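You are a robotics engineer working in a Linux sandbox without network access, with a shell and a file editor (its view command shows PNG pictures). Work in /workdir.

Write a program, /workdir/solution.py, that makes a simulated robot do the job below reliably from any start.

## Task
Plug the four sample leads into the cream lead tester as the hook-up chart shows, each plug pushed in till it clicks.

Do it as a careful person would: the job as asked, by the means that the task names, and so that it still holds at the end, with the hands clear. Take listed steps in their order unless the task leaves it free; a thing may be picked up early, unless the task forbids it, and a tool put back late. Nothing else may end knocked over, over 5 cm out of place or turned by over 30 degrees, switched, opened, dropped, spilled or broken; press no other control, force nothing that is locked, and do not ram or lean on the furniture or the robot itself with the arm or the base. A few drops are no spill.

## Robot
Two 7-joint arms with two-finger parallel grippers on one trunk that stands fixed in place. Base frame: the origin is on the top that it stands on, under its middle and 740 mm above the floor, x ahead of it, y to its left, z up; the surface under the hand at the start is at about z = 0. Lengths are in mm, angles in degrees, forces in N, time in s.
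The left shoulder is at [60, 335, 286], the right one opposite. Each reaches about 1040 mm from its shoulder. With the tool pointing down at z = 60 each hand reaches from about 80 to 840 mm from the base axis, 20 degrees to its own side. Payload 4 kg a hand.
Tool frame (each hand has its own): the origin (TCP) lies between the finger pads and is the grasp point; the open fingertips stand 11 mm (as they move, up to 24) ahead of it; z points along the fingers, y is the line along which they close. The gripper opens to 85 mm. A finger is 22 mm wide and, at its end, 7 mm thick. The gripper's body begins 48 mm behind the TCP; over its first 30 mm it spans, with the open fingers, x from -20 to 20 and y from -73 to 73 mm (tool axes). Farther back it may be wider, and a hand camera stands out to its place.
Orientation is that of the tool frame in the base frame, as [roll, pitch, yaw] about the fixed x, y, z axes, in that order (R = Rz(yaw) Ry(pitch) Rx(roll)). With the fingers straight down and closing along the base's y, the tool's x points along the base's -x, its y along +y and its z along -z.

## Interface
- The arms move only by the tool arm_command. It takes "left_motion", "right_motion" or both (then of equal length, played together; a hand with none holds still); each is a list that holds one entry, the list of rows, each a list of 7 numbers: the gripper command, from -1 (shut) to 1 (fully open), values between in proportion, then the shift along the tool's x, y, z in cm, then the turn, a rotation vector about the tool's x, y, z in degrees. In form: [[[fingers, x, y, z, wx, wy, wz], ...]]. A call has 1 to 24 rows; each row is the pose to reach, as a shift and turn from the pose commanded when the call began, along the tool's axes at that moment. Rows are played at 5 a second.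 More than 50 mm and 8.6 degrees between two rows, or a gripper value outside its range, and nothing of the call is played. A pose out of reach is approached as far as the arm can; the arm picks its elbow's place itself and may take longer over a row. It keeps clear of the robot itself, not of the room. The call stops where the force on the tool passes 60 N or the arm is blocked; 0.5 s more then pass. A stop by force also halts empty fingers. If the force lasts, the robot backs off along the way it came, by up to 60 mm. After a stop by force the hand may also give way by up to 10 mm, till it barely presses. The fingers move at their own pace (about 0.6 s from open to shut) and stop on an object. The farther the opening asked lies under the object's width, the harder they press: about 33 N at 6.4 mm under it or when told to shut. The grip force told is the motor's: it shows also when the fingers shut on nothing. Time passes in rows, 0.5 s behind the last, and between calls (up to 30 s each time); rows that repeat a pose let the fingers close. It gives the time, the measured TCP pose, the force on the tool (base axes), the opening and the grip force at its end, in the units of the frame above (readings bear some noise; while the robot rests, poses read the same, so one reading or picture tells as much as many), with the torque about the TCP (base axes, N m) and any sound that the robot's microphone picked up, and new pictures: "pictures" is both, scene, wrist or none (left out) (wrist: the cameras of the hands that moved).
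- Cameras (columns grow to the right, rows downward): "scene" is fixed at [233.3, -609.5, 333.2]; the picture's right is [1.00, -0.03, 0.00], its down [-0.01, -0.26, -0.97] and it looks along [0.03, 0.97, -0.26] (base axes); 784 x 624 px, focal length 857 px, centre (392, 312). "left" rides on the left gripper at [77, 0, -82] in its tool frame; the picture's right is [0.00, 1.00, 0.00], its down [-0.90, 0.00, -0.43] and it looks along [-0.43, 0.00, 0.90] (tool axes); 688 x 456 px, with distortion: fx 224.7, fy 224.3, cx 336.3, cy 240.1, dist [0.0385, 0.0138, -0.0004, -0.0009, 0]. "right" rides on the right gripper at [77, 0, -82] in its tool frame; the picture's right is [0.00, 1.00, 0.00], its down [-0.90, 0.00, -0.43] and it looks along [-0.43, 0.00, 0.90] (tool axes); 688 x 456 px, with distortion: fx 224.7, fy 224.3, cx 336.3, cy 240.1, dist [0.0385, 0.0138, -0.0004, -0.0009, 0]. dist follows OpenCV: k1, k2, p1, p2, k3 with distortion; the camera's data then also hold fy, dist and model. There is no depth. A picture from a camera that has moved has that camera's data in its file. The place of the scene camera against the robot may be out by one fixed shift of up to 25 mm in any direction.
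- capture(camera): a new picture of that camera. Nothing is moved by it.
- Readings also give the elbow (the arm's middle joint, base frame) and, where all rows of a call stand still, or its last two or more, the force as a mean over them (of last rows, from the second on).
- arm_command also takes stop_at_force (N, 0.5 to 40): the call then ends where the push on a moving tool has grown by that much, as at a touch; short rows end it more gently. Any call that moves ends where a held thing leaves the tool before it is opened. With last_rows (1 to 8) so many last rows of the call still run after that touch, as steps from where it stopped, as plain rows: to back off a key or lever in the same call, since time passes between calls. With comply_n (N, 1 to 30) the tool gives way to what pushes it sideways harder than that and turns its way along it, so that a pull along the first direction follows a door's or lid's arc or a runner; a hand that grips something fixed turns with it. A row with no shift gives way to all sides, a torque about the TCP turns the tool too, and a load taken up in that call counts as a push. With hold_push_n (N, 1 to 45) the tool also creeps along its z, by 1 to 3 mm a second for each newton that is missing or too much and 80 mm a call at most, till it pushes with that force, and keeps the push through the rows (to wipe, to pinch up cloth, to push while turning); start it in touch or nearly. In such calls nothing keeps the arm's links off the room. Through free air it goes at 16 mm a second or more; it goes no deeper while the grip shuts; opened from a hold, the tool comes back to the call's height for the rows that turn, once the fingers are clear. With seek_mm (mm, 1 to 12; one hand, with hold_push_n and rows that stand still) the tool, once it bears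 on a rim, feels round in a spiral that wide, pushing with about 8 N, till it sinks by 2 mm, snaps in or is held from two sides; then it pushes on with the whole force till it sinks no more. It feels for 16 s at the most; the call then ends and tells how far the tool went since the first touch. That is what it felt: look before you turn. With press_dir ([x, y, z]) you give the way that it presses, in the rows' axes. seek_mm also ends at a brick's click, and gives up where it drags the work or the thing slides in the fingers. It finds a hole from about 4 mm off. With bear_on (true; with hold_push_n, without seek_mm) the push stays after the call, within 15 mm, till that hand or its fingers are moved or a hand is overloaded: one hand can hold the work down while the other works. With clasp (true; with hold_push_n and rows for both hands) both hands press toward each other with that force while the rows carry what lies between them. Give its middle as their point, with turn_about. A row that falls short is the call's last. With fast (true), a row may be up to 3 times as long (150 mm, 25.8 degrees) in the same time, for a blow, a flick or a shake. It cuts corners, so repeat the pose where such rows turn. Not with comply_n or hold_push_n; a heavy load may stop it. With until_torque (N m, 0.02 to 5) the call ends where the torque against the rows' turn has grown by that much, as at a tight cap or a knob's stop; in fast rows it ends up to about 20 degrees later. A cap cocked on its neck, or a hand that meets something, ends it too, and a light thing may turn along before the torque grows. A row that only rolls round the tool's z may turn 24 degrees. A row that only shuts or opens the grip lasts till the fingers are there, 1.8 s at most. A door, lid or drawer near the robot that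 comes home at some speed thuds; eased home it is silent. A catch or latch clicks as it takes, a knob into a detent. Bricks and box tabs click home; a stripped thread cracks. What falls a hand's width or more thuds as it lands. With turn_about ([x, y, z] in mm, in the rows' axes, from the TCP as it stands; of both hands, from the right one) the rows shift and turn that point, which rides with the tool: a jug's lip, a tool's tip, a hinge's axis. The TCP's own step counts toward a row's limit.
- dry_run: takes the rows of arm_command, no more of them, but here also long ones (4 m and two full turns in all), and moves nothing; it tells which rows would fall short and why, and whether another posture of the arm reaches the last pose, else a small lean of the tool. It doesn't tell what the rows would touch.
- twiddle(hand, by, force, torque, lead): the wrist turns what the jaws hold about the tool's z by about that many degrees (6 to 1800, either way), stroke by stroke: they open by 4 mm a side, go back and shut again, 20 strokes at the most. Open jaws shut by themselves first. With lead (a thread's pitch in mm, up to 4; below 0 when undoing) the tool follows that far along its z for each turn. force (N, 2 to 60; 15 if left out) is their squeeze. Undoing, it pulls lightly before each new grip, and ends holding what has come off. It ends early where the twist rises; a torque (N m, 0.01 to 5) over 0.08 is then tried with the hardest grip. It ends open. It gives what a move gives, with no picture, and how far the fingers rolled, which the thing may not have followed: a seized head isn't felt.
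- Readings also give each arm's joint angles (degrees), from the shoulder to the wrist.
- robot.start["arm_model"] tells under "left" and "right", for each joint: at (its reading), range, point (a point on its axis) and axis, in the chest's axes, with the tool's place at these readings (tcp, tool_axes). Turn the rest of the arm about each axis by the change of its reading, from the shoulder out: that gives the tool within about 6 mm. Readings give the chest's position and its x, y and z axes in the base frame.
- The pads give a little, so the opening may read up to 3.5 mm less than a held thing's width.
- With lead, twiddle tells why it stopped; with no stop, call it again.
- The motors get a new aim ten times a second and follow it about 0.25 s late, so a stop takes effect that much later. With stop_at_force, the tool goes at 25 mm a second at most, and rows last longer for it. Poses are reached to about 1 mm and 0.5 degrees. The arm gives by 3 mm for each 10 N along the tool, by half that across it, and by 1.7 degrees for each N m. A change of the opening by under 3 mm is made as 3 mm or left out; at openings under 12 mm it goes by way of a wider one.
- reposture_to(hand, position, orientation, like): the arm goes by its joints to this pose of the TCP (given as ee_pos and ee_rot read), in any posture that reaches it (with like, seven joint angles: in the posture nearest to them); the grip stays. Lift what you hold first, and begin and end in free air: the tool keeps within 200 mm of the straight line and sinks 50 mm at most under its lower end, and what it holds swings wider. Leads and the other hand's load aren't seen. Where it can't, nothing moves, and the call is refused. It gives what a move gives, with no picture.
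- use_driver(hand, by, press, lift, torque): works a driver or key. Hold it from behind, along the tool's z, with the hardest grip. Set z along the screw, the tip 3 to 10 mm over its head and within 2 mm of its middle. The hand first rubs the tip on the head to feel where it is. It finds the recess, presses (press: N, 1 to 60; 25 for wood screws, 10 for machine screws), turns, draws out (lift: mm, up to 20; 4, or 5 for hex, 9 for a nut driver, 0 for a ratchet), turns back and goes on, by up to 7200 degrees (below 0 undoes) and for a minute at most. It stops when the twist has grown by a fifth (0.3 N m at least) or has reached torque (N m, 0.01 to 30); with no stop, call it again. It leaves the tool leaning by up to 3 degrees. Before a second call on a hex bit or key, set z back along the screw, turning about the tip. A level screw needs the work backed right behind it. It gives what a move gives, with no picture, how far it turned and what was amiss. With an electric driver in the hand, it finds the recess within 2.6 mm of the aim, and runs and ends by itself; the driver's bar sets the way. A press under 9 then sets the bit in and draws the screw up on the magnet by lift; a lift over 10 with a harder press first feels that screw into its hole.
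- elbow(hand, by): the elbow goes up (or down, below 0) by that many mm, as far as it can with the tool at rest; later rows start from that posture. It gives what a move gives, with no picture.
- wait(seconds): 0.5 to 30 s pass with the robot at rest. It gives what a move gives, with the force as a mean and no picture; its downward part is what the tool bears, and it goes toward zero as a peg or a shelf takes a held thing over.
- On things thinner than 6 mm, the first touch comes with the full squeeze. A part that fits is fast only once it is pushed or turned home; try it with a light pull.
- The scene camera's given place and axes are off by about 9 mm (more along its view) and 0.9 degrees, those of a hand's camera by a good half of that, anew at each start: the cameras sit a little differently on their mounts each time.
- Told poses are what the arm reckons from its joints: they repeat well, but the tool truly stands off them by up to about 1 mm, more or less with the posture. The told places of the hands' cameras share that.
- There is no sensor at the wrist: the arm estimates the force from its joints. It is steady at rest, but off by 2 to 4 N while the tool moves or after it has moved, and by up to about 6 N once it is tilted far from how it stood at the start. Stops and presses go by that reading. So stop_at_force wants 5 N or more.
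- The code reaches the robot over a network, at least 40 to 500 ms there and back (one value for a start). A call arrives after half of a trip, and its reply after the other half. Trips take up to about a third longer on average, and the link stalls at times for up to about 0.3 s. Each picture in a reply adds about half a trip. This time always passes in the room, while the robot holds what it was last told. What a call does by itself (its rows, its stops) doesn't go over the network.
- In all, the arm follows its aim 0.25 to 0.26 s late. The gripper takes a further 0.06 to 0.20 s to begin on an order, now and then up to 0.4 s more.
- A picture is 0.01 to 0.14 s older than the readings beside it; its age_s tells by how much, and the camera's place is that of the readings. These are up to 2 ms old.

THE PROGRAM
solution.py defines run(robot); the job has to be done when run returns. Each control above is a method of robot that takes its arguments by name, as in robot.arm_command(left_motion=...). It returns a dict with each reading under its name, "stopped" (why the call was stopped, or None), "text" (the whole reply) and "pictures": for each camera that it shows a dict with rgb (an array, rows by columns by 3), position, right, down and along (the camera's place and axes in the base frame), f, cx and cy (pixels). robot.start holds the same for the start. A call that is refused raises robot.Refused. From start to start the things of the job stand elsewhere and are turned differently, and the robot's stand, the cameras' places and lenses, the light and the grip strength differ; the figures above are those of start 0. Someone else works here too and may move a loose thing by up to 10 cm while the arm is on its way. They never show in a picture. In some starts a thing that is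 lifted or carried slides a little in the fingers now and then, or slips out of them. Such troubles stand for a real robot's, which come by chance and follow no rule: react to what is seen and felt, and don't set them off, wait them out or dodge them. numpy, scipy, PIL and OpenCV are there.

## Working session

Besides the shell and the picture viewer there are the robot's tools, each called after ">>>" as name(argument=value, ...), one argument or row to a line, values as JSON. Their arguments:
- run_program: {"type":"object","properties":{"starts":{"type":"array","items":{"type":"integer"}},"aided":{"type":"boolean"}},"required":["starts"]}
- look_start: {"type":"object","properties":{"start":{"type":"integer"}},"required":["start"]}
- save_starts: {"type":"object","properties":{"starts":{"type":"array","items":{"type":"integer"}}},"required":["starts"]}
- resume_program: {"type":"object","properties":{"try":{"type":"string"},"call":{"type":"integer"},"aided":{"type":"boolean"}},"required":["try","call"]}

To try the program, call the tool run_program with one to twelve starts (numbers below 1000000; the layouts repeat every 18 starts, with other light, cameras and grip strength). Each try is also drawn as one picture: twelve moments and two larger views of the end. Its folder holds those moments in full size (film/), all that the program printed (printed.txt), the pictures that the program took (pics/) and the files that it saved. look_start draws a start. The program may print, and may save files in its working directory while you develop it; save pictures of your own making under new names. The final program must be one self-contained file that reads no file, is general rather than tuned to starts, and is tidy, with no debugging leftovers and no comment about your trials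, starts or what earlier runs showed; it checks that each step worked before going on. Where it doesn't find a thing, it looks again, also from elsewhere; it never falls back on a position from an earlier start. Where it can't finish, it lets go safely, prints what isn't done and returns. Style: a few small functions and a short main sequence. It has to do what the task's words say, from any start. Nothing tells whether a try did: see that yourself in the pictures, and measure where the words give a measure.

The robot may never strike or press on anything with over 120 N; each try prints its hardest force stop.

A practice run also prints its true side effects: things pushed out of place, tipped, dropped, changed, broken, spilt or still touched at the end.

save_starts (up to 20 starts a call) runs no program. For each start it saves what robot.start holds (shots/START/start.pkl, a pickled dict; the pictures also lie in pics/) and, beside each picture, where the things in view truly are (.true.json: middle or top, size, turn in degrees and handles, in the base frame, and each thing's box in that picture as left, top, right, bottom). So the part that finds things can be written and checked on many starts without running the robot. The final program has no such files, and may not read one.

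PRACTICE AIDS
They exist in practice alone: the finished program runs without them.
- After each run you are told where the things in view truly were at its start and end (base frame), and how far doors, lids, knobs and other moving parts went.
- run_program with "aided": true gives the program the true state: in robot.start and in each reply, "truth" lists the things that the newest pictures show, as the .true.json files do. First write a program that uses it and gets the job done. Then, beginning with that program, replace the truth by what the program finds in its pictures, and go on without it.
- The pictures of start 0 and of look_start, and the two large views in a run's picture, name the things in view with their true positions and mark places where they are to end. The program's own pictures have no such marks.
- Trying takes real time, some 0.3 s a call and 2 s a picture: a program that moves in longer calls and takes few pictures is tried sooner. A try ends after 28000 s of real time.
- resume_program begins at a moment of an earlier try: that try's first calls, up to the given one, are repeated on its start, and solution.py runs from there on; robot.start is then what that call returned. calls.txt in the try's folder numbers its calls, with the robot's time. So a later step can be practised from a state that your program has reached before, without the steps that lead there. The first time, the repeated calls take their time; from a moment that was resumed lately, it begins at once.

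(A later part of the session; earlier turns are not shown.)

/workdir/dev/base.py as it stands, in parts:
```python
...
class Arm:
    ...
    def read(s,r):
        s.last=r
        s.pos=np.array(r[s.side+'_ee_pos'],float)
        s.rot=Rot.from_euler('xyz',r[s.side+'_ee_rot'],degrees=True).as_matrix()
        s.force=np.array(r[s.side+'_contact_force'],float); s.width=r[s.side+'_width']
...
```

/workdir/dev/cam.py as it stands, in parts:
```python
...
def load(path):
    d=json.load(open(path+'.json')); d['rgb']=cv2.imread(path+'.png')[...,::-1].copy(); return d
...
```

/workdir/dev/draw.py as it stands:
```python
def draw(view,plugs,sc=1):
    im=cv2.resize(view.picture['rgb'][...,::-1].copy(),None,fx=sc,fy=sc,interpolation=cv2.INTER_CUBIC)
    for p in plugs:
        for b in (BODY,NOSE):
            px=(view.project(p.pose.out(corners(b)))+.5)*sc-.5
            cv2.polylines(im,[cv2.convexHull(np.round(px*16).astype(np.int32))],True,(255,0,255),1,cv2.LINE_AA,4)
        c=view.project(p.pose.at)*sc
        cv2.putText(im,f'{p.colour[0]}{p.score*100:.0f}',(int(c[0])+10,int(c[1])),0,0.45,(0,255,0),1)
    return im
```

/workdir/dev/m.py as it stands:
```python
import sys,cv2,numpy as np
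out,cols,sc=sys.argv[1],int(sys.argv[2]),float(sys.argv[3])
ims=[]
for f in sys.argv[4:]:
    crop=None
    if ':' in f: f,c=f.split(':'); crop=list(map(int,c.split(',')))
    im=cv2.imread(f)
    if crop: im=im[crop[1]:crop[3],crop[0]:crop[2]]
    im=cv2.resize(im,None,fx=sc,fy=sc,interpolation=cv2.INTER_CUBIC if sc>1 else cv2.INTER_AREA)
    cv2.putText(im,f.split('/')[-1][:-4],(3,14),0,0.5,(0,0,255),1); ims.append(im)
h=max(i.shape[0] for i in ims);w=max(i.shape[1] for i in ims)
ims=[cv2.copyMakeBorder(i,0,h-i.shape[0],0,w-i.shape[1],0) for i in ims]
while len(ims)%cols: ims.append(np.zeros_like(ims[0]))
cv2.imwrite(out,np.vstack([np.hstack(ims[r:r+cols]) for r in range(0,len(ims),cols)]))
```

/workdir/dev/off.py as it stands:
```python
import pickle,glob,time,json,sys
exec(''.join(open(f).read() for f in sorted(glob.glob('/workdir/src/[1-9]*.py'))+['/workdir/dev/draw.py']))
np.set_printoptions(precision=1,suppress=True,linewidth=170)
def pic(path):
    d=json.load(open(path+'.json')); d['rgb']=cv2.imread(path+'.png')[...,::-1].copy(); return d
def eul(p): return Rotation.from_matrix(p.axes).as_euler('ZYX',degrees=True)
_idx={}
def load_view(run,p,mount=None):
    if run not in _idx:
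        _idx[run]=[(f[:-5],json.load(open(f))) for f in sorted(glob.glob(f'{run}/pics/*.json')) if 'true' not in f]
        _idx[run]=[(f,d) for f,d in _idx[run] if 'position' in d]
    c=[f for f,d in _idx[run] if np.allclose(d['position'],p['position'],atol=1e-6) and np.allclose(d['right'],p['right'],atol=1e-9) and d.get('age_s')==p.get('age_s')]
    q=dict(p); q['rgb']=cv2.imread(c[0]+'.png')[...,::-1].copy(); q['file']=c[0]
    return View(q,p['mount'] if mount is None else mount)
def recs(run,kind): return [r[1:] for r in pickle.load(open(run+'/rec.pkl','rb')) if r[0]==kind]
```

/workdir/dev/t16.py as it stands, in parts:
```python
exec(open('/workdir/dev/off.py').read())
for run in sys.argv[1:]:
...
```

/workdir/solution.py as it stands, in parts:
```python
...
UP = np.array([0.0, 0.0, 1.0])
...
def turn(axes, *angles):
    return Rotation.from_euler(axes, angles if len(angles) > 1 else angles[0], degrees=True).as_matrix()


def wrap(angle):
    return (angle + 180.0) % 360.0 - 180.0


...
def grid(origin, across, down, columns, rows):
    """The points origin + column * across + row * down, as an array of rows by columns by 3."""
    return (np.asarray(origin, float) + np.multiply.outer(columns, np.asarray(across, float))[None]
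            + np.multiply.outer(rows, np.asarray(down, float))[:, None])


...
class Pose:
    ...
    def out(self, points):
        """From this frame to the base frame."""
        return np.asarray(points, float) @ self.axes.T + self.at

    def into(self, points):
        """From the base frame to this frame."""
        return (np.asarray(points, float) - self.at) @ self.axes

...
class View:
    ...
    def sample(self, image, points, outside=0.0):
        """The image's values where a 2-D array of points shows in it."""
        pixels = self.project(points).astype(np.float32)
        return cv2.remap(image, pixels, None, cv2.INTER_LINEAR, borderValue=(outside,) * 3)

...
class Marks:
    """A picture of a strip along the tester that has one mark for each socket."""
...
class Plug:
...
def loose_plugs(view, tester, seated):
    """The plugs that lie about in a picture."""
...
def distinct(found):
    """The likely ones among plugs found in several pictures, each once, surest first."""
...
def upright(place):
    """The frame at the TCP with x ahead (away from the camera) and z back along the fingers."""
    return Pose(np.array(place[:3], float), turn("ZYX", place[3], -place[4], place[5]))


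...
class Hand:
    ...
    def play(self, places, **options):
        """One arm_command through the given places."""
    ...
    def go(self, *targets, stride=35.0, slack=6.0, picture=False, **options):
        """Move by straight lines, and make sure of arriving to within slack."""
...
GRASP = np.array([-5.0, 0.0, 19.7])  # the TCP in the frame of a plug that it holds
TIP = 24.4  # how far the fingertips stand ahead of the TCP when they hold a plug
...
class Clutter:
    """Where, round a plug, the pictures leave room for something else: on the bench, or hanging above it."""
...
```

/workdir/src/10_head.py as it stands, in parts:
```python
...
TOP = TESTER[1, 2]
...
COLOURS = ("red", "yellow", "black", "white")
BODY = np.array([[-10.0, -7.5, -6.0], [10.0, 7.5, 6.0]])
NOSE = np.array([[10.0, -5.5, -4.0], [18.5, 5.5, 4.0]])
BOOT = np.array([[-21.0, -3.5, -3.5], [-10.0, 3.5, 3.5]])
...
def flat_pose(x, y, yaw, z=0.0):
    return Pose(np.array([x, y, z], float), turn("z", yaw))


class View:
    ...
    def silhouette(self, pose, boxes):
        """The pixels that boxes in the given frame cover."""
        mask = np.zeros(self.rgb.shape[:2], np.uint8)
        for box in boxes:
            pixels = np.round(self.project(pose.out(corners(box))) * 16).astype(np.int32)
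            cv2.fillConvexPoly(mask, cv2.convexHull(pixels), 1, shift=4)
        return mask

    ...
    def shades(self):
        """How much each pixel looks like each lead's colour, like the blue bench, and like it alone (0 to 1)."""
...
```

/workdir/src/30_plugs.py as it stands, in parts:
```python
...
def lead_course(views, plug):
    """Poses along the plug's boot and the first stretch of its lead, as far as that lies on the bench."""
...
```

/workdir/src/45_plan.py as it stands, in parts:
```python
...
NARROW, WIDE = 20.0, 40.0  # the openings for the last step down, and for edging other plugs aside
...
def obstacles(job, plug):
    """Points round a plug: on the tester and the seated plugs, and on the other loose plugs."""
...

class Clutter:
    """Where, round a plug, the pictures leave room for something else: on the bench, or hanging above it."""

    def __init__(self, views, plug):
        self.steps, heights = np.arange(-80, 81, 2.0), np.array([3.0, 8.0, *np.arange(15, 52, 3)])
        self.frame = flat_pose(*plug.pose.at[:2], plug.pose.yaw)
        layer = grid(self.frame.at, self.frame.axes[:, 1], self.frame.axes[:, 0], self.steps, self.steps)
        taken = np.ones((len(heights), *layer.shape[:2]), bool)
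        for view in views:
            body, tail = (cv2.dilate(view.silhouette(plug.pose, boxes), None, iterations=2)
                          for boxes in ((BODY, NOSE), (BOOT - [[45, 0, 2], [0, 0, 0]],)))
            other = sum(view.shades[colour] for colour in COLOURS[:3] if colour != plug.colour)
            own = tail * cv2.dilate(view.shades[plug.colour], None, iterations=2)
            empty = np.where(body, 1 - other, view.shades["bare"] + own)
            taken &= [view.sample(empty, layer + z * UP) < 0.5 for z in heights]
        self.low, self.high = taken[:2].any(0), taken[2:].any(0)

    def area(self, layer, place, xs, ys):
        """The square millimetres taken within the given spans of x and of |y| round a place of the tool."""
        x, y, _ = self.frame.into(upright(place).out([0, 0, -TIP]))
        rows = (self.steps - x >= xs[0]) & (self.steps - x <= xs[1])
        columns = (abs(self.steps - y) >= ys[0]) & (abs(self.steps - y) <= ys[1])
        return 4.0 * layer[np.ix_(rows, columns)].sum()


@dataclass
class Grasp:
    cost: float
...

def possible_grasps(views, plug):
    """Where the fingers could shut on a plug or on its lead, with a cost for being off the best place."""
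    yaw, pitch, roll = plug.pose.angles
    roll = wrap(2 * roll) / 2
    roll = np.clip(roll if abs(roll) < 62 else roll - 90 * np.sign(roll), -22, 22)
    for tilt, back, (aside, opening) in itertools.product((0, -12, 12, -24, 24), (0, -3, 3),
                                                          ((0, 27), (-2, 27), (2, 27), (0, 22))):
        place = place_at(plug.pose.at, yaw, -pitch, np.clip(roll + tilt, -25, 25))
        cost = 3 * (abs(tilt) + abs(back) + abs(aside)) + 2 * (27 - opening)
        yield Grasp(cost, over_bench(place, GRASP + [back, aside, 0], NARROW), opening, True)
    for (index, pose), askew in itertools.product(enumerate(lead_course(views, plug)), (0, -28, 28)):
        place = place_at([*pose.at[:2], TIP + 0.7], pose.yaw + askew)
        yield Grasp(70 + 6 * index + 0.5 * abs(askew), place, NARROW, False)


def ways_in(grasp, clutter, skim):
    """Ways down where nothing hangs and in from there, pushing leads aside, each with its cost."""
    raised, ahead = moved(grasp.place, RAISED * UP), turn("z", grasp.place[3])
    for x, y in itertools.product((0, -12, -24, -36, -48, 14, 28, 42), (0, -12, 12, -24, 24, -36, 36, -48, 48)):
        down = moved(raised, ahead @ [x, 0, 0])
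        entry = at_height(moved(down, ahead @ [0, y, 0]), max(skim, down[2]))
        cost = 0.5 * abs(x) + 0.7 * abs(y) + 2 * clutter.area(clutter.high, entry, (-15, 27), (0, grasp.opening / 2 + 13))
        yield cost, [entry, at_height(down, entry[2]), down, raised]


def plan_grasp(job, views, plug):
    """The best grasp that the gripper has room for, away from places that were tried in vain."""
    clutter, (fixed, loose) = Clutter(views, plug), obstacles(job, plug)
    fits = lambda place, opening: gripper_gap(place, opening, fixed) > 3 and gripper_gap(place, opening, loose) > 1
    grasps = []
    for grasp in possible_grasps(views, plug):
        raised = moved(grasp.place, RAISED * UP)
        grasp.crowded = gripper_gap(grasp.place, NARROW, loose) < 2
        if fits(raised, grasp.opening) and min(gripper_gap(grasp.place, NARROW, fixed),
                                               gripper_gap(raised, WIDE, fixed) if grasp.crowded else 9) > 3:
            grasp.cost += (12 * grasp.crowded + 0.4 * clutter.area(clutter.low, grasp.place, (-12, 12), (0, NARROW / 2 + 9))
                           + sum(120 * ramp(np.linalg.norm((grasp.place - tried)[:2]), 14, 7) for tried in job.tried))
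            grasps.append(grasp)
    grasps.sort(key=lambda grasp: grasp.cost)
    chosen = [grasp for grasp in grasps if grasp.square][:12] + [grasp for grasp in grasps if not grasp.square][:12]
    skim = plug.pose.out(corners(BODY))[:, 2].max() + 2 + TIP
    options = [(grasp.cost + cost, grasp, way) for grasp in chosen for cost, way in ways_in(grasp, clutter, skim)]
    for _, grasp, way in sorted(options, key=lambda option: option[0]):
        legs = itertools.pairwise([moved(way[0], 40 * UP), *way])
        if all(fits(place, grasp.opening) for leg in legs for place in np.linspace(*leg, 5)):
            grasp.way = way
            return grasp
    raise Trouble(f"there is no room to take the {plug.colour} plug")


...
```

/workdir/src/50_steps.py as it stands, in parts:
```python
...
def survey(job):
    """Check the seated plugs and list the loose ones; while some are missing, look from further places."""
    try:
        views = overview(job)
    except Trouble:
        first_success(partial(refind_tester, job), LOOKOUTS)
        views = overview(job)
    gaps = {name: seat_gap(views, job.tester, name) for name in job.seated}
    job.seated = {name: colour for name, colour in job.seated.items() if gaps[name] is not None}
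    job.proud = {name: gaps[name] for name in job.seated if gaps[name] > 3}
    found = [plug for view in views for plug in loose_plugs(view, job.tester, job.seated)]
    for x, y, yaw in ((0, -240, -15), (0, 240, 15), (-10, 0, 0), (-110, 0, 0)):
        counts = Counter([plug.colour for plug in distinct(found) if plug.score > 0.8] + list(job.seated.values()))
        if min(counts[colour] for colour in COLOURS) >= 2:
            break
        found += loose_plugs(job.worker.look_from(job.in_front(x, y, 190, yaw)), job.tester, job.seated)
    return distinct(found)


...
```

```bash
cd /workdir && sed -i 's/if gaps\[name\] > 3}/if gaps[name] >= 2}/' src/50_steps.py && cat > dev/wrap.py <<'E'

# ---- development logging (not part of the final program)
import pickle,time,builtins,traceback,re,copy
np.set_printoptions(precision=1,suppress=True,linewidth=220)
LOG=open('log.txt','w'); REC=[]; SPY=None; STATES={}
RESUME=globals().get('RESUME')
def log(*a): builtins.print(*a,file=LOG,flush=True)
def brief(t): return re.sub(r'[;:] the commanded pose.*?(\)|$)',r'\1',str(t)).replace('the force on the tool changed by as much as was asked','touch').replace('stopped in ','')
def print(*a):
    a=[brief(x) for x in a]; log('PRINT',SPY.n if SPY else '',*a); builtins.print(*a)
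class Spy:
    def __init__(s,r): s.r=r; s.start=r.start; s.Refused=r.Refused; s.truth=None; s.n=0; s.last=r.start; s.pics=[]
    def __getattr__(s,k):
        f=getattr(s.r,k)
        def g(**kw):
            try: out=f(**kw)
            except s.Refused as e: log('REFUSED',s.n,k,e); raise
            s.n+=1; s.last=out
            if out.get('pictures') and 'truth' in out: s.truth=out['truth']['things'] if isinstance(out['truth'],dict) else out['truth']
            for side,p in (out.get('pictures') or {}).items(): s.pics.append(0); p['tag']=f'p{len(s.pics)}'; p['truth']=[x for x in s.truth or [] if 'lead' in x['name']]
            extra=[brief(l) for l in out['text'].split('\n') if not l.startswith(('left_','right_','chest','clock','right joints','left joints','stops so far','heard: snap'))]
            if kw.get('stop_at_force')==8 and len(kw.get('left_motion',kw.get('right_motion'))[0])==5 and out['stopped']: extra=[]
            if extra: log('      #',s.n,k[:4],str(extra)[:200])
            return out
        return g
def tplug(at):
    P=[x for x in SPY.truth or [] if 'plug' in x['name']]
    return min(P,key=lambda x:np.linalg.norm(at-np.array(x['centre']))) if P else None
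def tstr(at):
    t=tplug(at)
    return f"TRUE {t['name'][:3]} {np.array(t['centre'])-at} yaw {wrap(t['yaw']+90):.0f} tilt {t['tilt']} {t.get('foot_top_z')}" if t else ''
def slim(v):
    p={k:x for k,x in v.picture.items() if k!='rgb'}; p['mount']=v.mount; return p
def hook(name,after):
    f=globals()[name]
    def g(*a,**k):
        r=f(*a,**k)
        try: after(r,*a,**k)
        except Exception: log(traceback.format_exc())
        return r
    globals()[name]=g
def P3(p): return (p.at,p.axes)
def state(job):
    return dict(tester=P3(job.tester),labels=job.labels.strip,chart=job.chart,seated=dict(job.seated),tried=list(job.tried),worker=job.worker.side,
      others=[(P3(p.pose),p.colour) for p in job.others],hands=[(h.mount,h.opening,h.place.copy()) for h in job.hands])
def restore(job,S):
    job.tester=Pose(*S['tester']); job.labels=Marks(np.array([16.0,0.0,TOP]),np.array([1.0,0,0]),12,12,S['labels']); job.chart=S['chart']; job.seated=S['seated']; job.tried=S['tried']
    for h,(m,o,p) in zip(job.hands,S['hands']):
        h.mount,h.opening,h.place=m,o,p
        if h.side==S['worker']: job.worker=h
hook('calibrate',lambda r,job,*a: log('calib',SPY.n,job.worker.side,job.tester.out([45,0,0]),round(job.tester.yaw,1),job.worker.mount,[x['centre'] for x in SPY.truth or [] if 'tester' in x['name']]))
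hook('look_at_chart',lambda r,job,*a: log('chart',SPY.n,' '.join(c[0]+''.join(n) for c,n in job.chart.items())))
hook('loose_plugs',lambda r,view,tester,seated: REC.append(('loose',slim(view),P3(tester),dict(seated))))
_survey=survey
def survey(job):
    STATES[SPY.n]=state(job); n=SPY.n; r=_survey(job)
    log('SURVEY',n,f"p{len(SPY.pics)} {SPY.last['clock']:.0f}s",job.tester.at[:2],round(job.tester.yaw,1),''.join(sorted(job.seated)),job.proud or '',' '.join(f"{p.colour[0]}({job.tester.into(p.pose.at)[0]:.0f},{job.tester.into(p.pose.at)[1]:.0f},{p.pose.yaw:.0f}{'|%d'%(p.score*100) if p.score<.9 else ''})" for p in r))
    return r
hook('next_move',lambda r,job,plugs: log(' move',r[0].colour,job.tester.into(r[0].pose.at)[:2],'->',r[1]))
def _m(r,views,tester,guess):
    REC.append(('measure',[slim(v) for v in views],P3(guess),P3(tester)))
    log('  inspect',views[0].picture['tag'],r.colour,round(float(r.score),2),'z%.1f'%r.pose.at[2],r.pose.angles,tstr(r.pose.out([-1,0,0])))
hook('measure_plug',_m)
_plan=plan_grasp
def plan_grasp(job,views,plug):
    REC.append(('grasp',[slim(v) for v in views],P3(plug.pose),plug.colour,state(job)))
    g=_plan(job,views,plug); w=g.way
    log('  grasp',len([r for r in REC if r[0]=='grasp'])-1,job.worker.side[0],'SQ' if g.square else 'TUG','crowded'*int(g.crowded),'cost %.0f'%g.cost,plug.pose.into(g.place[:3]),g.place[3:],g.opening,'entry',((w[0]-w[-1])[:3]@turn('z',w[0][3]))[:2])
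    return g
def _p(r,job,*a):
    if not r[1]: log('  held',SPY.n,r[0].at,r[1],job.worker.width)
hook('pick',_p)
hook('set_down',lambda r,job,held,*a: log('  set down',SPY.n,job.tester.into(job.worker.place[:3])[:2],a))
_spot=spot_marks
def spot_marks(view,tester,marks,least=.74):
    r=_spot(view,tester,marks,least); globals()['LASTVIEW']=view; return r
_aim=aim
def aim(job,held,name,colour):
    h=job.worker; old=job.tester; go=h.go; V=[]
    def g(*a,**k): V.append(go(*a,**k)); return V[-1]
    h.go=g
    try: _aim(job,held,name,colour)
    finally:
        del h.go
        if V:
            U=upright(h.actual); t=tplug(U.out(-GRASP)); view=V[0]
            REC.append(('aim',slim(view),h.actual.copy(),P3(held),P3(old),name,h.width))
            log('  in hand',view.picture['tag'],held.at,h.width,'aim',old.into(job.tester.at)[:2],*(('ERR',U.into(np.array(t['centre']))+[1,0,0]-held.at,'tilt',t['tilt'],t.get('foot_top_z')) if t else ()))
_push=push
def push(job,start,rest):
    h=job.worker; play=h.play; steps=[]
    def p(*a,**k):
        r=play(*a,**k); steps.append(((h.actual-start)[:3]@job.tester.axes-[3,0,0],(h.force-rest)@job.tester.axes)); return r
    h.play=p
    try: r=_push(job,start,rest)
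    finally: del h.play
    other=[x for x in job.hands if x is not h][0]
    log('  push',r,SPY.n,' '.join(f"{n[0]:.1f}/{-f[0]:.0f}" for n,f in steps[:-1]),'| yz',steps[-2][0][1:],'F',steps[-2][1][1:],'helper',SPY.last[other.side+'_contact_force'])
    return r
hook('feel_in',lambda r,job: log('  FEEL',r,SPY.n,job.worker.actual))
_prepare=prepare
def prepare(job):
    if RESUME: restore(job,pickle.load(open(f'/workdir/runs/{RESUME[0]}/states.pkl','rb'))[RESUME[1]]); SPY.n=RESUME[1]
    else: _prepare(job)
_run=run
def run(robot):
    global SPY
    SPY=Spy(robot)
    try: _run(SPY)
    finally: pickle.dump(REC,open('rec.pkl','wb')); pickle.dump(STATES,open('states.pkl','wb'))
E
cat > mk.sh <<'E'
#!/bin/bash
# mk.sh [run call]: development build;  mk.sh final: the program alone
cd /workdir
if [ "$1" = final ]; then cat src/*.py > solution.py
else { cat src/*.py; echo; [ -n "$1" ] && echo "RESUME=('$1',$2)"; cat dev/wrap.py; } > solution.py; fi
python3 -m py_compile solution.py && python3 -m pyflakes solution.py 2>/dev/null | head
E
chmod +x mk.sh; ./mk.sh; cat > dev/t8.py <<'E'
exec(open('/workdir/dev/off.py').read())
from types import SimpleNamespace as NS
ims=[]
for run in sys.argv[1:]:
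  run,_,sel=run.partition(':')
  for i,(vs,pp,col,S) in enumerate(recs(run,'grasp')):
    if sel and str(i) not in sel.split(','): continue
    V=[load_view(run,p) for p in vs]; plug=Plug(Pose(*pp),col,1)
    if not isinstance(S,dict):
        T=Pose(*S); S=dict(tester=S,seated={},tried=[],others=[(( q.pose.at,q.pose.axes),q.colour) for q in distinct(loose_plugs(V[-1],T,{})) if np.linalg.norm(q.pose.at-plug.pose.at)>10])
    job=NS(tester=Pose(*S['tester']),seated=S['seated'],tried=S['tried'],others=[Plug(Pose(*p),c,1) for p,c in S['others']])
    t0=time.time(); C=Clutter(V,plug)
    try: g=plan_grasp(job,V,plug)
    except Trouble as e: print(e); g=None
    st=np.arange(80,-80.1,-.5); im=V[-1].sample(V[-1].rgb,grid(C.frame.at+6*UP,C.frame.axes[:,1],C.frame.axes[:,0],st,st))[...,::-1].astype(np.uint8).copy()
    m=np.zeros_like(im); m[...,1]=cv2.resize(C.low[::-1,::-1].astype(np.uint8)*200,im.shape[:2],interpolation=0); m[...,2]=cv2.resize(C.high[::-1,::-1].astype(np.uint8)*255,im.shape[:2],interpolation=0)
    px=lambda P:np.int32(160-2*C.frame.into(P)[...,1::-1])
    for q in lead_course(V,plug): cv2.circle(im,tuple(map(int,px(q.at))),2,(0,255,0),-1)
    if g:
      for p,op,c in ((g.way[0],g.opening,(255,255,0)),(g.place,NARROW,(255,0,255))):
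        for s in(-1,1):
            P=px(upright(p).out([[x,s*y,-TIP] for x,y in((-11,op/2),(11,op/2),(11,op/2+7),(-11,op/2+7))]))
            for t in(im,m): cv2.polylines(t,[P],True,c,1)
      print(i,col,'SQ' if g.square else 'TUG',g.crowded,round(g.cost),g.place[3:],round(time.time()-t0,1),end='; ')
    cv2.putText(im,f'{run[-8:]} {i}',(3,14),0,0.5,(0,0,255),1)
    ims.append(np.vstack([im,m]))
n=min(5,len(ims))
while len(ims)%n: ims.append(ims[0]*0)
cv2.imwrite('v/a.png',np.vstack([np.hstack(ims[r:r+n]) for r in range(0,len(ims),n)]))
E
python3 dev/t8.py runs/010_start3:0,6,7 runs/010_start4:1,3
```

```text
0 black SQ False 6 [9.3 0.  0. ] 0.2; 6 red SQ False 0 [9.2 0.  0. ] 0.2; 7 black SQ False 6 [9.2 0.  0. ] 0.2; 1 black TUG False 160 [4.5 0.  0. ] 0.2; 3 yellow TUG False 82 [-8.3  0.   0. ] 0.2; 
```

View /workdir/v/a.png

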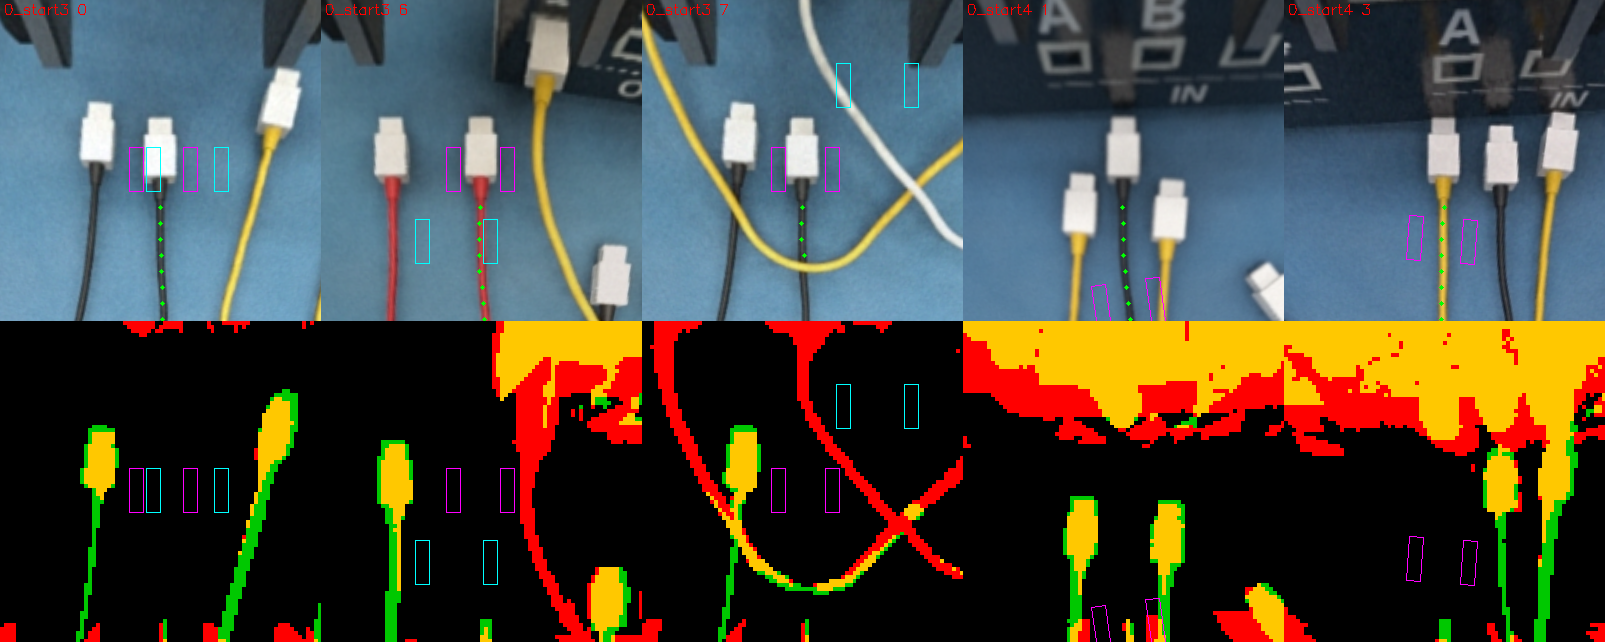

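```bash
cd /workdir && python3 - <<'E'
s=open('src/45_plan.py').read()
a=s.index('class Clutter'); b=s.index('@dataclass\nclass Grasp')
s=s[:a]+'''def clutter(views, plug, course, others):
    """Points round a plug where the pictures leave room for other leads: on the bench, and hanging above it."""
    frame, heights = flat_pose(*plug.pose.at[:2], plug.pose.yaw), np.array([3.0, 8.0, *np.arange(15, 52, 3)])
    layer = grid(frame.at, frame.axes[:, 1], frame.axes[:, 0], np.arange(-100, 101, 2.0), np.arange(-150, 81, 2.0))
    taken = np.ones((len(heights), *layer.shape[:2]), bool)
    grown = lambda mask: cv2.dilate(mask, None, iterations=2)
    for view in views:
        bodies = grown(sum(view.silhouette(each.pose, (BODY, NOSE)) for each in (plug, *others))) > 0
        tail = grown(view.silhouette(plug.pose, [BOOT - [[25, 0, 2], [0, 0, 0]]])
                     + sum(view.silhouette(pose, [BOOT + [15, 0, 0]]) for pose in course)) > 0
        foreign = sum(view.shades[colour] for colour in COLOURS[:3] if colour != plug.colour)
        empty = np.where(bodies, 1 - foreign, view.shades["bare"] + tail * grown(view.shades[plug.colour]))
        taken &= [view.sample(empty, layer + z * UP) < 0.5 for z in heights]
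    return layer[taken[:2].any(0)], layer[taken[2:].any(0)]


def area_under(points, place, behind, ahead, half_width):
    """The square millimetres that clutter takes up of a rectangle round the fingertips."""
    x, y, _ = flat_pose(*upright(place).out([0, 0, -TIP])[:2], place[3]).into(points).T
    return 4.0 * ((x >= -behind) & (x <= ahead) & (abs(y) <= half_width)).sum()


'''+s[b:]
s=s.replace("def possible_grasps(views, plug):","def possible_grasps(plug, course):").replace("enumerate(lead_course(views, plug))","enumerate(course)")
s=s.replace("def ways_in(grasp, clutter, skim):","def ways_in(grasp, hanging, skim):").replace("2 * clutter.area(clutter.high, entry, (-15, 27), (0, grasp.opening / 2 + 13))","2 * area_under(hanging, entry, 15, 27, grasp.opening / 2 + 9)")
s=s.replace('''    clutter, (fixed, loose) = Clutter(views, plug), obstacles(job, plug)
''','''    course = lead_course(views, plug)
    (lying, hanging), (fixed, loose) = clutter(views, plug, course, job.others), obstacles(job, plug)
''').replace("in possible_grasps(views, plug):","in possible_grasps(plug, course):")
s=s.replace("0.4 * clutter.area(clutter.low, grasp.place, (-12, 12), (0, NARROW / 2 + 9))","0.4 * area_under(lying, grasp.place, 12, 12, NARROW / 2 + 9)").replace("ways_in(grasp, clutter, skim)]","ways_in(grasp, hanging, skim)]")
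open('src/45_plan.py','w').write(s)
s=open('dev/t8.py').read()
s=s.replace("C=Clutter(V,plug)","C=NS(frame=flat_pose(*plug.pose.at[:2],plug.pose.yaw)); LH=clutter(V,plug,lead_course(V,plug),job.others)")
a=s.index("    m=np.zeros_like(im)"); b=s.index("    px=lambda")
s=s[:a]+"    m=np.zeros_like(im)\n"+s[b:]
s=s.replace("    for q in lead_course","    for ch,P in zip((1,2),LH):\n        for x,y in px(P): m[max(y-2,0):max(y+2,0),max(x-2,0):max(x+2,0),ch]=220\n    for q in lead_course")
open('dev/t8.py','w').write(s)
E
python3 dev/t8.py runs/010_start3:0,6,7 runs/010_start4:1,3; ./mk.sh
```

```text
0 black SQ False 6 [9.3 0.  0. ] 0.3; 6 red SQ False 0 [9.2 0.  0. ] 0.3; 7 black SQ True 22 [9.2 0.  0. ] 0.2; 1 black TUG True 147 [28.5  0.   0. ] 0.3; 3 yellow TUG False 82 [-8.3  0.   0. ] 0.3; 
```

>>> run_program(
  starts=[19,20,21,22],
  aided=true,
)

```text
start 19: the program ran to its end; ended at 88 s after 28 calls; force stops 0; side effects: none; picture: runs/014_start19/film.png
truly, at the start (base frame, mm): red sample lead middle [256.0, 61.0, 4.0]; red lead plug middle [314.0, 138.0, 6.0], turned -52.0 degrees; red lead plug middle [343.0, 104.0, 6.0], turned -49.0 degrees; black sample lead middle [251.0, 30.0, 5.0]; black lead plug middle [345.0, 32.0, 7.0], turned -100.0 degrees; black lead plug middle [341.0, -1.0, 6.0], turned -98.0 degrees; yellow sample lead middle [248.0, -80.0, 3.0]; yellow lead plug middle [340.0, -48.0, 6.0], turned -84.0 degrees; yellow lead plug middle [344.0, -92.0, 6.0], turned -84.0 degrees; white sample lead middle [265.0, -217.0, 3.0]; white lead plug middle [354.0, -181.0, 6.0], turned -81.0 degrees; white lead plug middle [361.0, -224.0, 6.0], turned -81.0 degrees; cream lead tester middle [443.0, -24.0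, 40.0], turned -91.0 degrees; green terminal block middle [383.0, -335.0, 20.0], turned -90.0 degrees; red lamp board middle [383.0, -385.0, 24.0], turned -90.0 degrees; orange fuse carrier middle [335.0, -335.0, 20.0], turned -90.0 degrees
truly, at the end (base frame, mm): red sample lead middle [256.0, 61.0, 4.0]; red lead plug middle [314.0, 138.0, 6.0], turned -52.0 degrees; red lead plug middle [343.0, 104.0, 6.0], turned -49.0 degrees; black sample lead middle [251.0, 30.0, 5.0]; black lead plug middle [345.0, 32.0, 7.0], turned -100.0 degrees; black lead plug middle [341.0, -1.0, 6.0], turned -98.0 degrees; yellow sample lead middle [248.0, -80.0, 3.0]; yellow lead plug middle [340.0, -48.0, 6.0], turned -84.0 degrees; yellow lead plug middle [344.0, -92.0, 6.0], turned -84.0 degrees; white sample lead middle [265.0, -217.0, 3.0]; white lead plug middle [354.0, -181.0, 6.0], turned -81.0 degrees; white lead plug middle [361.0, -224.0, 6.0], turned -81.0 degrees; cream lead tester middle [443.0, -24.0, 40.0], turned -91.0 degrees; hook-up chart middle [618.0, -32.0, 140.0], turned -75.0 degrees; green terminal block middle [383.0, -335.0, 20.0], turned -90.0 degrees; orange fuse carrier middle [335.0, -335.0, 20.0], turned -90.0 degrees
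the chart's writing is not clear
Not done: no plug is home in socket 1, 2, 3, 4, A, B, C, D.

start 20: the program ran to its end; ended at 1071 s after 420 calls; force stops 0; side effects: none; picture: runs/014_start20/film.png
truly, at the start (base frame, mm): red sample lead middle [146.0, 86.0, 3.0]; red lead plug middle [240.0, 64.0, 6.0], turned -116.0 degrees; red lead plug middle [220.0, 24.0, 6.0], turned -116.0 degrees; black sample lead middle [153.0, -74.0, 3.0]; black lead plug middle [247.0, -52.0, 6.0], turned -90.0 degrees; black lead plug middle [247.0, -96.0, 6.0], turned -90.0 degrees; yellow sample lead middle [130.0, -138.0, 3.0]; yellow lead plug middle [227.0, -142.0, 6.0], turned -105.0 degrees; yellow lead plug middle [215.0, -185.0, 6.0], turned -106.0 degrees; white sample lead middle [257.0, -332.0, 3.0]; white lead plug middle [349.0, -305.0, 6.0], turned -87.0 degrees; white lead plug middle [352.0, -349.0, 6.0], turned -87.0 degrees; leaflet middle [469.0, -740.0, 133.0], turned -90.0 degrees; orange terminal block middle [283.0, -535.0, 20.0], turned -90.0 degrees; red lamp board middle [283.0, -485.0, 24.0], turned -90.0 degrees; hook-up chart middle [521.0, -161.0, 140.0], turned -91.0 degrees
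truly, at the end (base frame, mm): red sample lead middle [239.0, -102.0, 31.0]; red lead plug middle [316.0, 2.0, 45.0], turned -90.0 degrees; red lead plug middle [312.0, -208.0, 45.0], turned -92.0 degrees; black sample lead middle [225.0, -117.0, 23.0]; black lead plug middle [315.0, -70.0, 45.0], turned -91.0 degrees; black lead plug middle [313.0, -172.0, 45.0], turned -91.0 degrees; yellow sample lead middle [232.0, -49.0, 30.0]; yellow lead plug middle [317.0, 38.0, 45.0], turned -90.0 degrees; yellow lead plug middle [313.0, -136.0, 45.0], turned -92.0 degrees; white sample lead middle [246.0, -138.0, 41.0]; white lead plug middle [311.0, -244.0, 45.0], turned -92.0 degrees; white lead plug middle [315.0, -34.0, 45.0], turned -91.0 degrees; cream lead tester middle [370.0, -104.0, 40.0], turned -91.0 degrees; hook-up chart middle [521.0, -161.0, 140.0], turned -91.0 degrees; green terminal block middle [283.0, -435.0, 20.0], turned -90.0 degrees; orange fuse carrier middle [235.0, -435.0, 20.0], turned -90.0 degrees
the yellow plug did not click into socket A
the fingers shut to 0.0 mm on the white plug
All four leads are plugged in.

start 21: the program ran to its end; ended at 813 s after 343 calls; force stops 0; side effects: none; picture: runs/014_start21/film.png
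truly, at the start (base frame, mm): red sample lead middle [290.0, 186.0, 3.0]; red lead plug middle [380.0, 223.0, 6.0], turned -81.0 degrees; red lead plug middle [387.0, 179.0, 6.0], turned -81.0 degrees; black sample lead middle [241.0, 82.0, 3.0]; black lead plug middle [335.0, 106.0, 6.0], turned -85.0 degrees; black lead plug middle [333.0, 75.0, 6.0], turned -81.0 degrees; yellow sample lead middle [274.0, 3.0, 3.0]; yellow lead plug middle [366.0, 21.0, 6.0], turned -94.0 degrees; yellow lead plug middle [370.0, -23.0, 6.0], turned -93.0 degrees; white sample lead middle [255.0, -87.0, 3.0]; white lead plug middle [351.0, -85.0, 6.0], turned -102.0 degrees; white lead plug middle [342.0, -128.0, 6.0], turned -102.0 degrees; cream lead tester middle [471.0, 15.0, 40.0], turned -90.0 degrees; brown wire reel middle [620.0, 404.0, 25.0], turned -90.0 degrees; hook-up chart middle [648.0, 73.0, 140.0], turned -93.0 degrees; green terminal block middle [383.0, -285.0, 20.0], turned -90.0 degrees
truly, at the end (base frame, mm): red sample lead middle [350.0, 16.0, 41.0]; red lead plug middle [415.0, -90.0, 45.0], turned -90.0 degrees; red lead plug middle [416.0, 120.0, 45.0], turned -90.0 degrees; black sample lead middle [326.0, -2.0, 23.0]; black lead plug middle [416.0, 49.0, 45.0], turned -90.0 degrees; black lead plug middle [415.0, -53.0, 45.0], turned -90.0 degrees; yellow sample lead middle [333.0, 67.0, 27.0]; yellow lead plug middle [416.0, 156.0, 45.0], turned -90.0 degrees; yellow lead plug middle [415.0, -17.0, 45.0], turned -91.0 degrees; white sample lead middle [340.0, -21.0, 32.0]; white lead plug middle [416.0, 84.0, 45.0], turned -89.0 degrees; white lead plug middle [415.0, -125.0, 45.0], turned -91.0 degrees; cream lead tester middle [471.0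, 15.0, 40.0], turned -90.0 degrees; hook-up chart middle [648.0, 73.0, 140.0], turned -93.0 degrees; brown wire reel middle [620.0, 404.0, 25.0], turned -90.0 degrees; green terminal block middle [383.0, -285.0, 20.0], turned -90.0 degrees
All four leads are plugged in.

start 22: the program ran to its end; ended at 797 s after 310 calls; force stops 0; side effects: none; picture: runs/014_start22/film.png
truly, at the start (base frame, mm): red sample lead middle [167.0, 160.0, 3.0]; red lead plug middle [263.0, 175.0, 6.0], turned -94.0 degrees; red lead plug middle [259.0, 131.0, 6.0], turned -94.0 degrees; black sample lead middle [169.0, 53.0, 3.0]; black lead plug middle [263.0, 73.0, 6.0], turned -91.0 degrees; black lead plug middle [262.0, 29.0, 6.0], turned -91.0 degrees; yellow sample lead middle [200.0, -61.0, 3.0]; yellow lead plug middle [296.0, -51.0, 6.0], turned -97.0 degrees; yellow lead plug middle [291.0, -95.0, 6.0], turned -97.0 degrees; white sample lead middle [183.0, -219.0, 3.0]; white lead plug middle [248.0, -148.0, 6.0], turned -56.0 degrees; white lead plug middle [273.0, -184.0, 6.0], turned -56.0 degrees; hook-up chart middle [538.0, 33.0, 140.0], turned -93.0 degrees; cream lead tester middle [393.0, -20.0, 40.0], turned -91.0 degrees; brown wire reel middle [570.0, 354.0, 25.0], turned -90.0 degrees; green terminal block middle [333.0, -335.0, 20.0], turned -90.0 degrees
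truly, at the end (base frame, mm): red sample lead middle [274.0, -18.0, 42.0]; red lead plug middle [336.0, -124.0, 45.0], turned -92.0 degrees; red lead plug middle [340.0, 86.0, 45.0], turned -90.0 degrees; black sample lead middle [248.0, -34.0, 23.0]; black lead plug middle [339.0, 14.0, 45.0], turned -91.0 degrees; black lead plug middle [336.0, -88.0, 45.0], turned -92.0 degrees; yellow sample lead middle [257.0, 35.0, 26.0]; yellow lead plug middle [341.0, 122.0, 45.0], turned -90.0 degrees; yellow lead plug middle [337.0, -52.0, 45.0], turned -92.0 degrees; white sample lead middle [261.0, -52.0, 34.0]; white lead plug middle [339.0, 50.0, 45.0], turned -91.0 degrees; white lead plug middle [335.0, -160.0, 45.0], turned -91.0 degrees; cream lead tester middle [393.0, -20.0, 40.0], turned -91.0 degrees; hook-up chart middle [538.0, 33.0, 140.0], turned -93.0 degrees; brown wire reel middle [570.0, 354.0, 25.0], turned -90.0 degrees; green wire reel middle [570.0, 510.0, 25.0], turned -90.0 degrees
All four leads are plugged in.
```

```bash
cd /workdir && cut -c1-175 runs/014_start20/log.txt | grep -v "^ move"; echo; grep -h "FEEL\|False\|TUG\|crowded\|#\|PRINT" runs/014_start2[12]/log.txt | cut -c1-175; python3 dev/m.py v/a.png 3 0.75 $(ls runs/014_start19/pics/*_right.png | tail -6)
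```

```text
calib 12 left [ 361.5 -102.6    0. ] -3.3 [-0.2 -0.4 -8.7  0.   0.1 -0.1] [[363.0, -103.0, 40.0]]
calib 22 right [ 362.  -103.6    0. ] -3.3 [-5.9  1.4  1.2 -0.2  0.2 -0.2] [[363.0, -103.0, 40.0]]
chart 23 r2C y1A b4B w3D
SURVEY 23 p17 89s [ 317.1 -100.7] -3.4   w(50,-246,1) b(-72,44,-1) b(-70,-0,-1) r(-86,159,-26) y(-96,-91,-17) y(-87,-48,-16) r(-104,120,-28) w(45,-202,-2)
  inspect p18 black 0.99 z6.0 [-0.3 -0.  -0. ] TRUE bla [ 0.6  0.9 -0. ] yaw 0 tilt 90 [0.0, 12.0]
  grasp 0 r SQ  cost 0 [-5.   0.  19.7] [-0.3  0.  -0. ] 27 entry [0. 0.]
  in hand p21 [  5.2   0.  -19.9] 14.8 aim [-0.1 -0.1] ERR [ 1.  -0.4  0.3] tilt 90 [39.0, 51.0]
  push True 50 0.5/3 2.4/8 4.8/13 8.9/11 | yz [0.4 0.3] F [ 2.3 -0.7] helper [-4.3, 11.1, 38.1]
SURVEY 57 p23 167s [ 317.  -100.6] -3.3 B  b(-65,40,37) w(50,-246,2) r(-86,160,-27) y(-87,-47,-15) r(-104,119,-26) w(45,-202,-2) y(-96,-90,-16)
  inspect p24 black 0.98 z6.0 [37.8 -0.  -0. ] TRUE bla [ 0.5  0.5 -0. ] yaw 38 tilt 90 [0.0, 12.0]
  grasp 1 r SQ  cost 0 [-5.   0.  19.7] [37.8  0.  -0. ] 27 entry [0. 0.]
  in hand p27 [  5.2  -0.  -19.4] 14.8 aim [ 0.  -0.4] ERR [ 0.7  0.3 -0. ] tilt 90 [39.0, 51.0]
  push True 84 0.7/1 3.4/4 6.0/8 9.1/12 | yz [ 0.8 -0.4] F [1.4 1.6] helper [-4.4, 8.5, 40.1]
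SURVEY 91 p29 245s [ 317.1 -100.9] -3.3 4B  r(-86,159,-26) w(51,-246,0) r(-104,120,-28) y(-96,-90,-15) y(-87,-48,-15) w(44,-202,-3)
  inspect p30 yellow 0.98 z6.0 [-15.5  -0.   -0. ] TRUE yel [ 1.1 -0.3 -0. ] yaw -15 tilt 90 [0.0, 12.0]
  grasp 2 l SQ  cost 0 [-5.  -0.  19.7] [-15.5   0.   -0. ] 27 entry [-0. 12.]
  in hand p33 [  5.4  -0.  -19.6] 14.8 aim [-0.6  1. ] ERR [ 1.3 -0.2 -0.3] tilt 90 [39.0, 52.0]
  push True 122 0.7/2 2.5/7 4.0/13 5.2/18 9.0/19 | yz [-0.6  0.1] F [-2.1  3.7] helper [-3.7, -8.5, 44.9]
SURVEY 129 p35 339s [316.6 -99.9] -3.4 14B  w(46,-203,2) y(-97,-28,-53) r(-103,120,-28) w(51,-246,3) r(-87,159,-25)
  inspect p36 yellow 0.99 z9.4 [-54.2  10.1  -4.2] TRUE yel [ 1.6 -0.4 -1.5] yaw -54 tilt 81 [-1.0, 17.0]
  grasp 3 l SQ  cost 0 [-5.   0.  19.7] [-54.2 -10.1  -4.2] 27 entry [-12.  -0.]
  in hand p39 [  4.7  -0.  -20.8] 15.1 aim [-0.1 -0.1] ERR [ 1.6  0.1 -1.3] tilt 91 [38.0, 51.0]
  push False 155 0.2/2 1.1/9 1.2/13 1.3/21 | yz [-0.5  1.6] F [2.4 4.3] helper [-6.2, -6.3, 42.7]
      # 156 arm_ ['the left tool went since the first touch: [7.8, -0.6, 2.6]', 'row 5 (left hand): it sank and bears again, or is held from two sides']
  FEEL False 156 [ 300.5 -132.7   69.9   -3.9  -10.3    0.7]
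  push False 160 6.7/9 8.4/12 14.5/11 | yz [-2.4  0.8] F [-2.2 -3.5] helper [0.7, 2.0, 0.7]
      # 166 arm_ ['row 6 (left hand): touch']
  set down 168 [-69.8 -29.5] ()
PRINT 168 the yellow plug did not click into socket A
      # 173 arm_ ['left hand out of reach, approached as far as the arm can: row 5 (row 5: joint 4 at its end (1 is at the shoulder); short by 17.0 mm and 1.0 degrees)']
SURVEY 170 p45 460s [ 323.3 -102.3] -1.0 14B  w(30,-202,2) w(33,-245,4) y(-73,-25,-34) r(-87,165,-25) y(-105,126,-29)
  inspect p46 yellow 0.99 z9.5 [-35.5  12.   -0.2] TRUE yel [ 1.3 -1.  -1.7] yaw -35 tilt 79 [-2.0, 18.0]
  grasp 4 l SQ  cost 0 [-5.  -0.  19.7] [-35.5 -12.   -0.2] 27 entry [0. 0.]
  in hand p49 [  5.3   0.  -20. ] 14.8 aim [0.2 0.2] ERR [ 1.9 -0.2 -1.3] tilt 91 [38.0, 50.0]
  push True 202 -0.3/1 1.4/5 2.9/11 3.6/15 4.3/18 8.6/19 | yz [-1.   1.6] F [1.3 2. ] helper [-6.4, -6.1, 43.7]
SURVEY 209 p51 540s [ 323.4 -102.6] -1.0 14AB  w(30,-202,2) w(33,-246,2) r(-86,165,-25) r(-106,126,-27)
  inspect p52 red 0.97 z6.0 [-26.2  -0.   -0. ] TRUE red [ 0.3  0.1 -0. ] yaw -26 tilt 90 [0.0, 12.0]
  grasp 5 r SQ  cost 0 [-5.  -0.  19.7] [-26.2   0.   -0. ] 27 entry [-24.  -0.]
  in hand p55 [  5.    0.  -19.9] 14.8 aim [ 0.8 -1.1] ERR [0.4 0.1 0.6] tilt 90 [40.0, 52.0]
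  push True 240 0.5/3 2.4/6 3.8/11 5.1/17 9.0/16 | yz [ 0.7 -0.1] F [ 2.4 -0.6] helper [-2.0, 12.5, 35.4]
SURVEY 247 p57 642s [ 323.8 -103.4] -1.0 14ABC  w(33,-245,-0) w(29,-202,-1) r(-110,69,56)
  inspect p58 red 0.96 z6.0 [54.2 -0.   0. ] TRUE red [ 1.  -0.5 -0. ] yaw 54 tilt 90 [0.0, 12.0]
  grasp 6 l SQ  cost 6 [-5.  -2.  19.7] [54.2  0.   0. ] 27 entry [ -0. -12.]
  in hand p61 [  5.   0. -20.] 14.8 aim [-0.  1.] ERR [ 0.5 -0.1 -0. ] tilt 90 [39.0, 51.0]
  push True 278 0.7/1 2.5/6 3.6/11 4.9/15 6.0/20 9.9/20 | yz [-0.9 -0.1] F [-0.6  0.1] helper [-3.7, -5.8, 48.4]
SURVEY 285 p63 731s [ 323.4 -102.4] -1.0 124ABC  w(33,-246,2) w(30,-202,1)
  inspect p64 white 1.0 z6.0 [ 3.2 -0.   0. ] TRUE whi [ 0.4  0.3 -0. ] yaw 3 tilt 90 [0.0, 12.0]
  grasp 7 r SQ  cost 72 [ -5.  -10.9  24.4] [ 3.2  0.  24. ] 27 entry [0. 0.]
PRINT 298 the fingers shut to 0.0 mm on the white plug
SURVEY 300 p68 771s [ 323.9 -103.5] -1.1 124ABC  w(33,-245,0) w(29,-197,0)
  inspect p69 white 1.0 z6.0 [ 4.2 -0.   0. ] TRUE whi [ 0.6  0.6 -0. ] yaw 4 tilt 90 [0.0, 12.0]
  grasp 8 r TUG  cost 94 [-56.    1.1  19.1] [0.2 0.  0. ] 20.0 entry [0. 0.]
  held 311 [ 56.7   2.8 -19.5] False 3.2
      # 312 arm_ ['right hand out of reach, approached as far as the arm can: row 1 (row 1: joint 4 at its end (1 is at the shoulder); short by 3.0 mm and 0.0 degrees)']
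  set down 315 [ -31.9 -200.3] (0,)
SURVEY 315 p73 804s [ 324.1 -103.3] -1.0 124ABC  w(25,-199,-1) w(33,-246,-0)
  inspect p74 white 1.0 z6.0 [ 1.5 -0.  -0. ] TRUE whi [ 0.4  0.9 -0. ] yaw 2 tilt 90 [0.0, 12.0]
  grasp 9 r TUG  cost 90 [-32.   -0.   19.1] [29.5  0.   0. ] 20.0 entry [0. 0.]
  held 326 [ 27.6 -14.9 -20. ] False 3.2
      # 327 arm_ ['right hand out of reach, approached as far as the arm can: row 5 (row 5: joint 4 at its end (1 is at the shoulder); short by 9.0 mm and 0.0 degrees)']
  set down 330 [ -34.9 -200.7] (0,)
SURVEY 330 p78 841s [ 323.9 -103.3] -1.1 124ABC  w(32,-246,13) w(-6,-184,29)
  inspect p79 white 0.97 z6.0 [29.2 -0.   0. ] TRUE whi [ 0.9 -0.1 -0. ] yaw 30 tilt 90 [0.0, 12.0]
  grasp 10 l TUG  cost 82 [-40.    0.   19.1] [29.2  0.   0. ] 20.0 entry [0. 0.]
  held 344 [ 40.1   0.1 -18.9] False 3.2
  set down 348 [ -99.6 -200.3] (0,)
SURVEY 348 p83 892s [ 323.5 -102.5] -1.0 124ABC  w(32,-245,11) w(-54,-154,50)
  inspect p84 white 0.98 z6.0 [51.7  0.   0. ] TRUE whi [ 1.5 -0.6 -0. ] yaw 51 tilt 90 [0.0, 12.0]
  grasp 11 l SQ  cost 0 [-5.  -0.  19.7] [51.7 -0.   0. ] 27 entry [0. 0.]
  in hand p87 [  4.4   0.  -19.9] 14.8 aim [0.1 0.3] ERR [0.6 0.2 0. ] tilt 90 [39.0, 51.0]
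  push True 375 0.3/1 2.6/5 3.9/9 4.9/13 9.3/12 | yz [-1.   0.3] F [0.3 0.6] helper [-6.5, -2.4, 41.1]
SURVEY 382 p89 979s [ 323.5 -102.5] -1.0 124ABCD  w(-27,-224,-19)
      # 385 arm_ ['left hand out of reach, approached as far as the arm can: row 5 (row 5: joint 4 at its end (1 is at the shoulder); short by 24.0 mm and 2.0 degrees)']
  inspect p90 white 0.98 z6.0 [-20.1  -0.   -0. ] TRUE whi [ 1.2 -0.2 -0. ] yaw -20 tilt 90 [0.0, 12.0]
  grasp 12 l SQ  cost 0 [-5.   0.  19.7] [-20.1   0.   -0. ] 27 entry [0. 0.]
  in hand p93 [  4.8  -0.  -19.3] 14.8 aim [-0.1  0.2] ERR [ 0.9 -0.4 -0.2] tilt 90 [39.0, 51.0]
  push True 410 1.5/3 3.4/6 6.0/11 9.4/13 | yz [-0.9  0. ] F [-0.4  2.3] helper [-4.8, -9.1, 46.3]
SURVEY 417 p95 1068s [ 323.7 -102.4] -1.0 1234ABCD  w(-109,-34,115|66) w(-102,-49,-145|59) w(-66,37,59|59) w(-92,4,-132|55)
REFUSED 419 arm_command 1.0282352941176471 is not a number from -1 to 1
PRINT 419 All four leads are plugged in.

  grasp 3 l TUG  cost 76 [-32.    0.   19.1] [-29.2   0.    0. ] 20.0 entry [0. 0.]
  held 140 [ 31.5  -0.2 -18.2] False 2.8
  grasp 7 l TUG  cost 70 [-24.    0.   19.1] [9. 0. 0.] 20.0 entry [0. 0.]
  held 263 [ 24.1   0.  -18.9] False 7.2
PRINT 342 All four leads are plugged in.
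PRINT 309 All four leads are plugged in.
```

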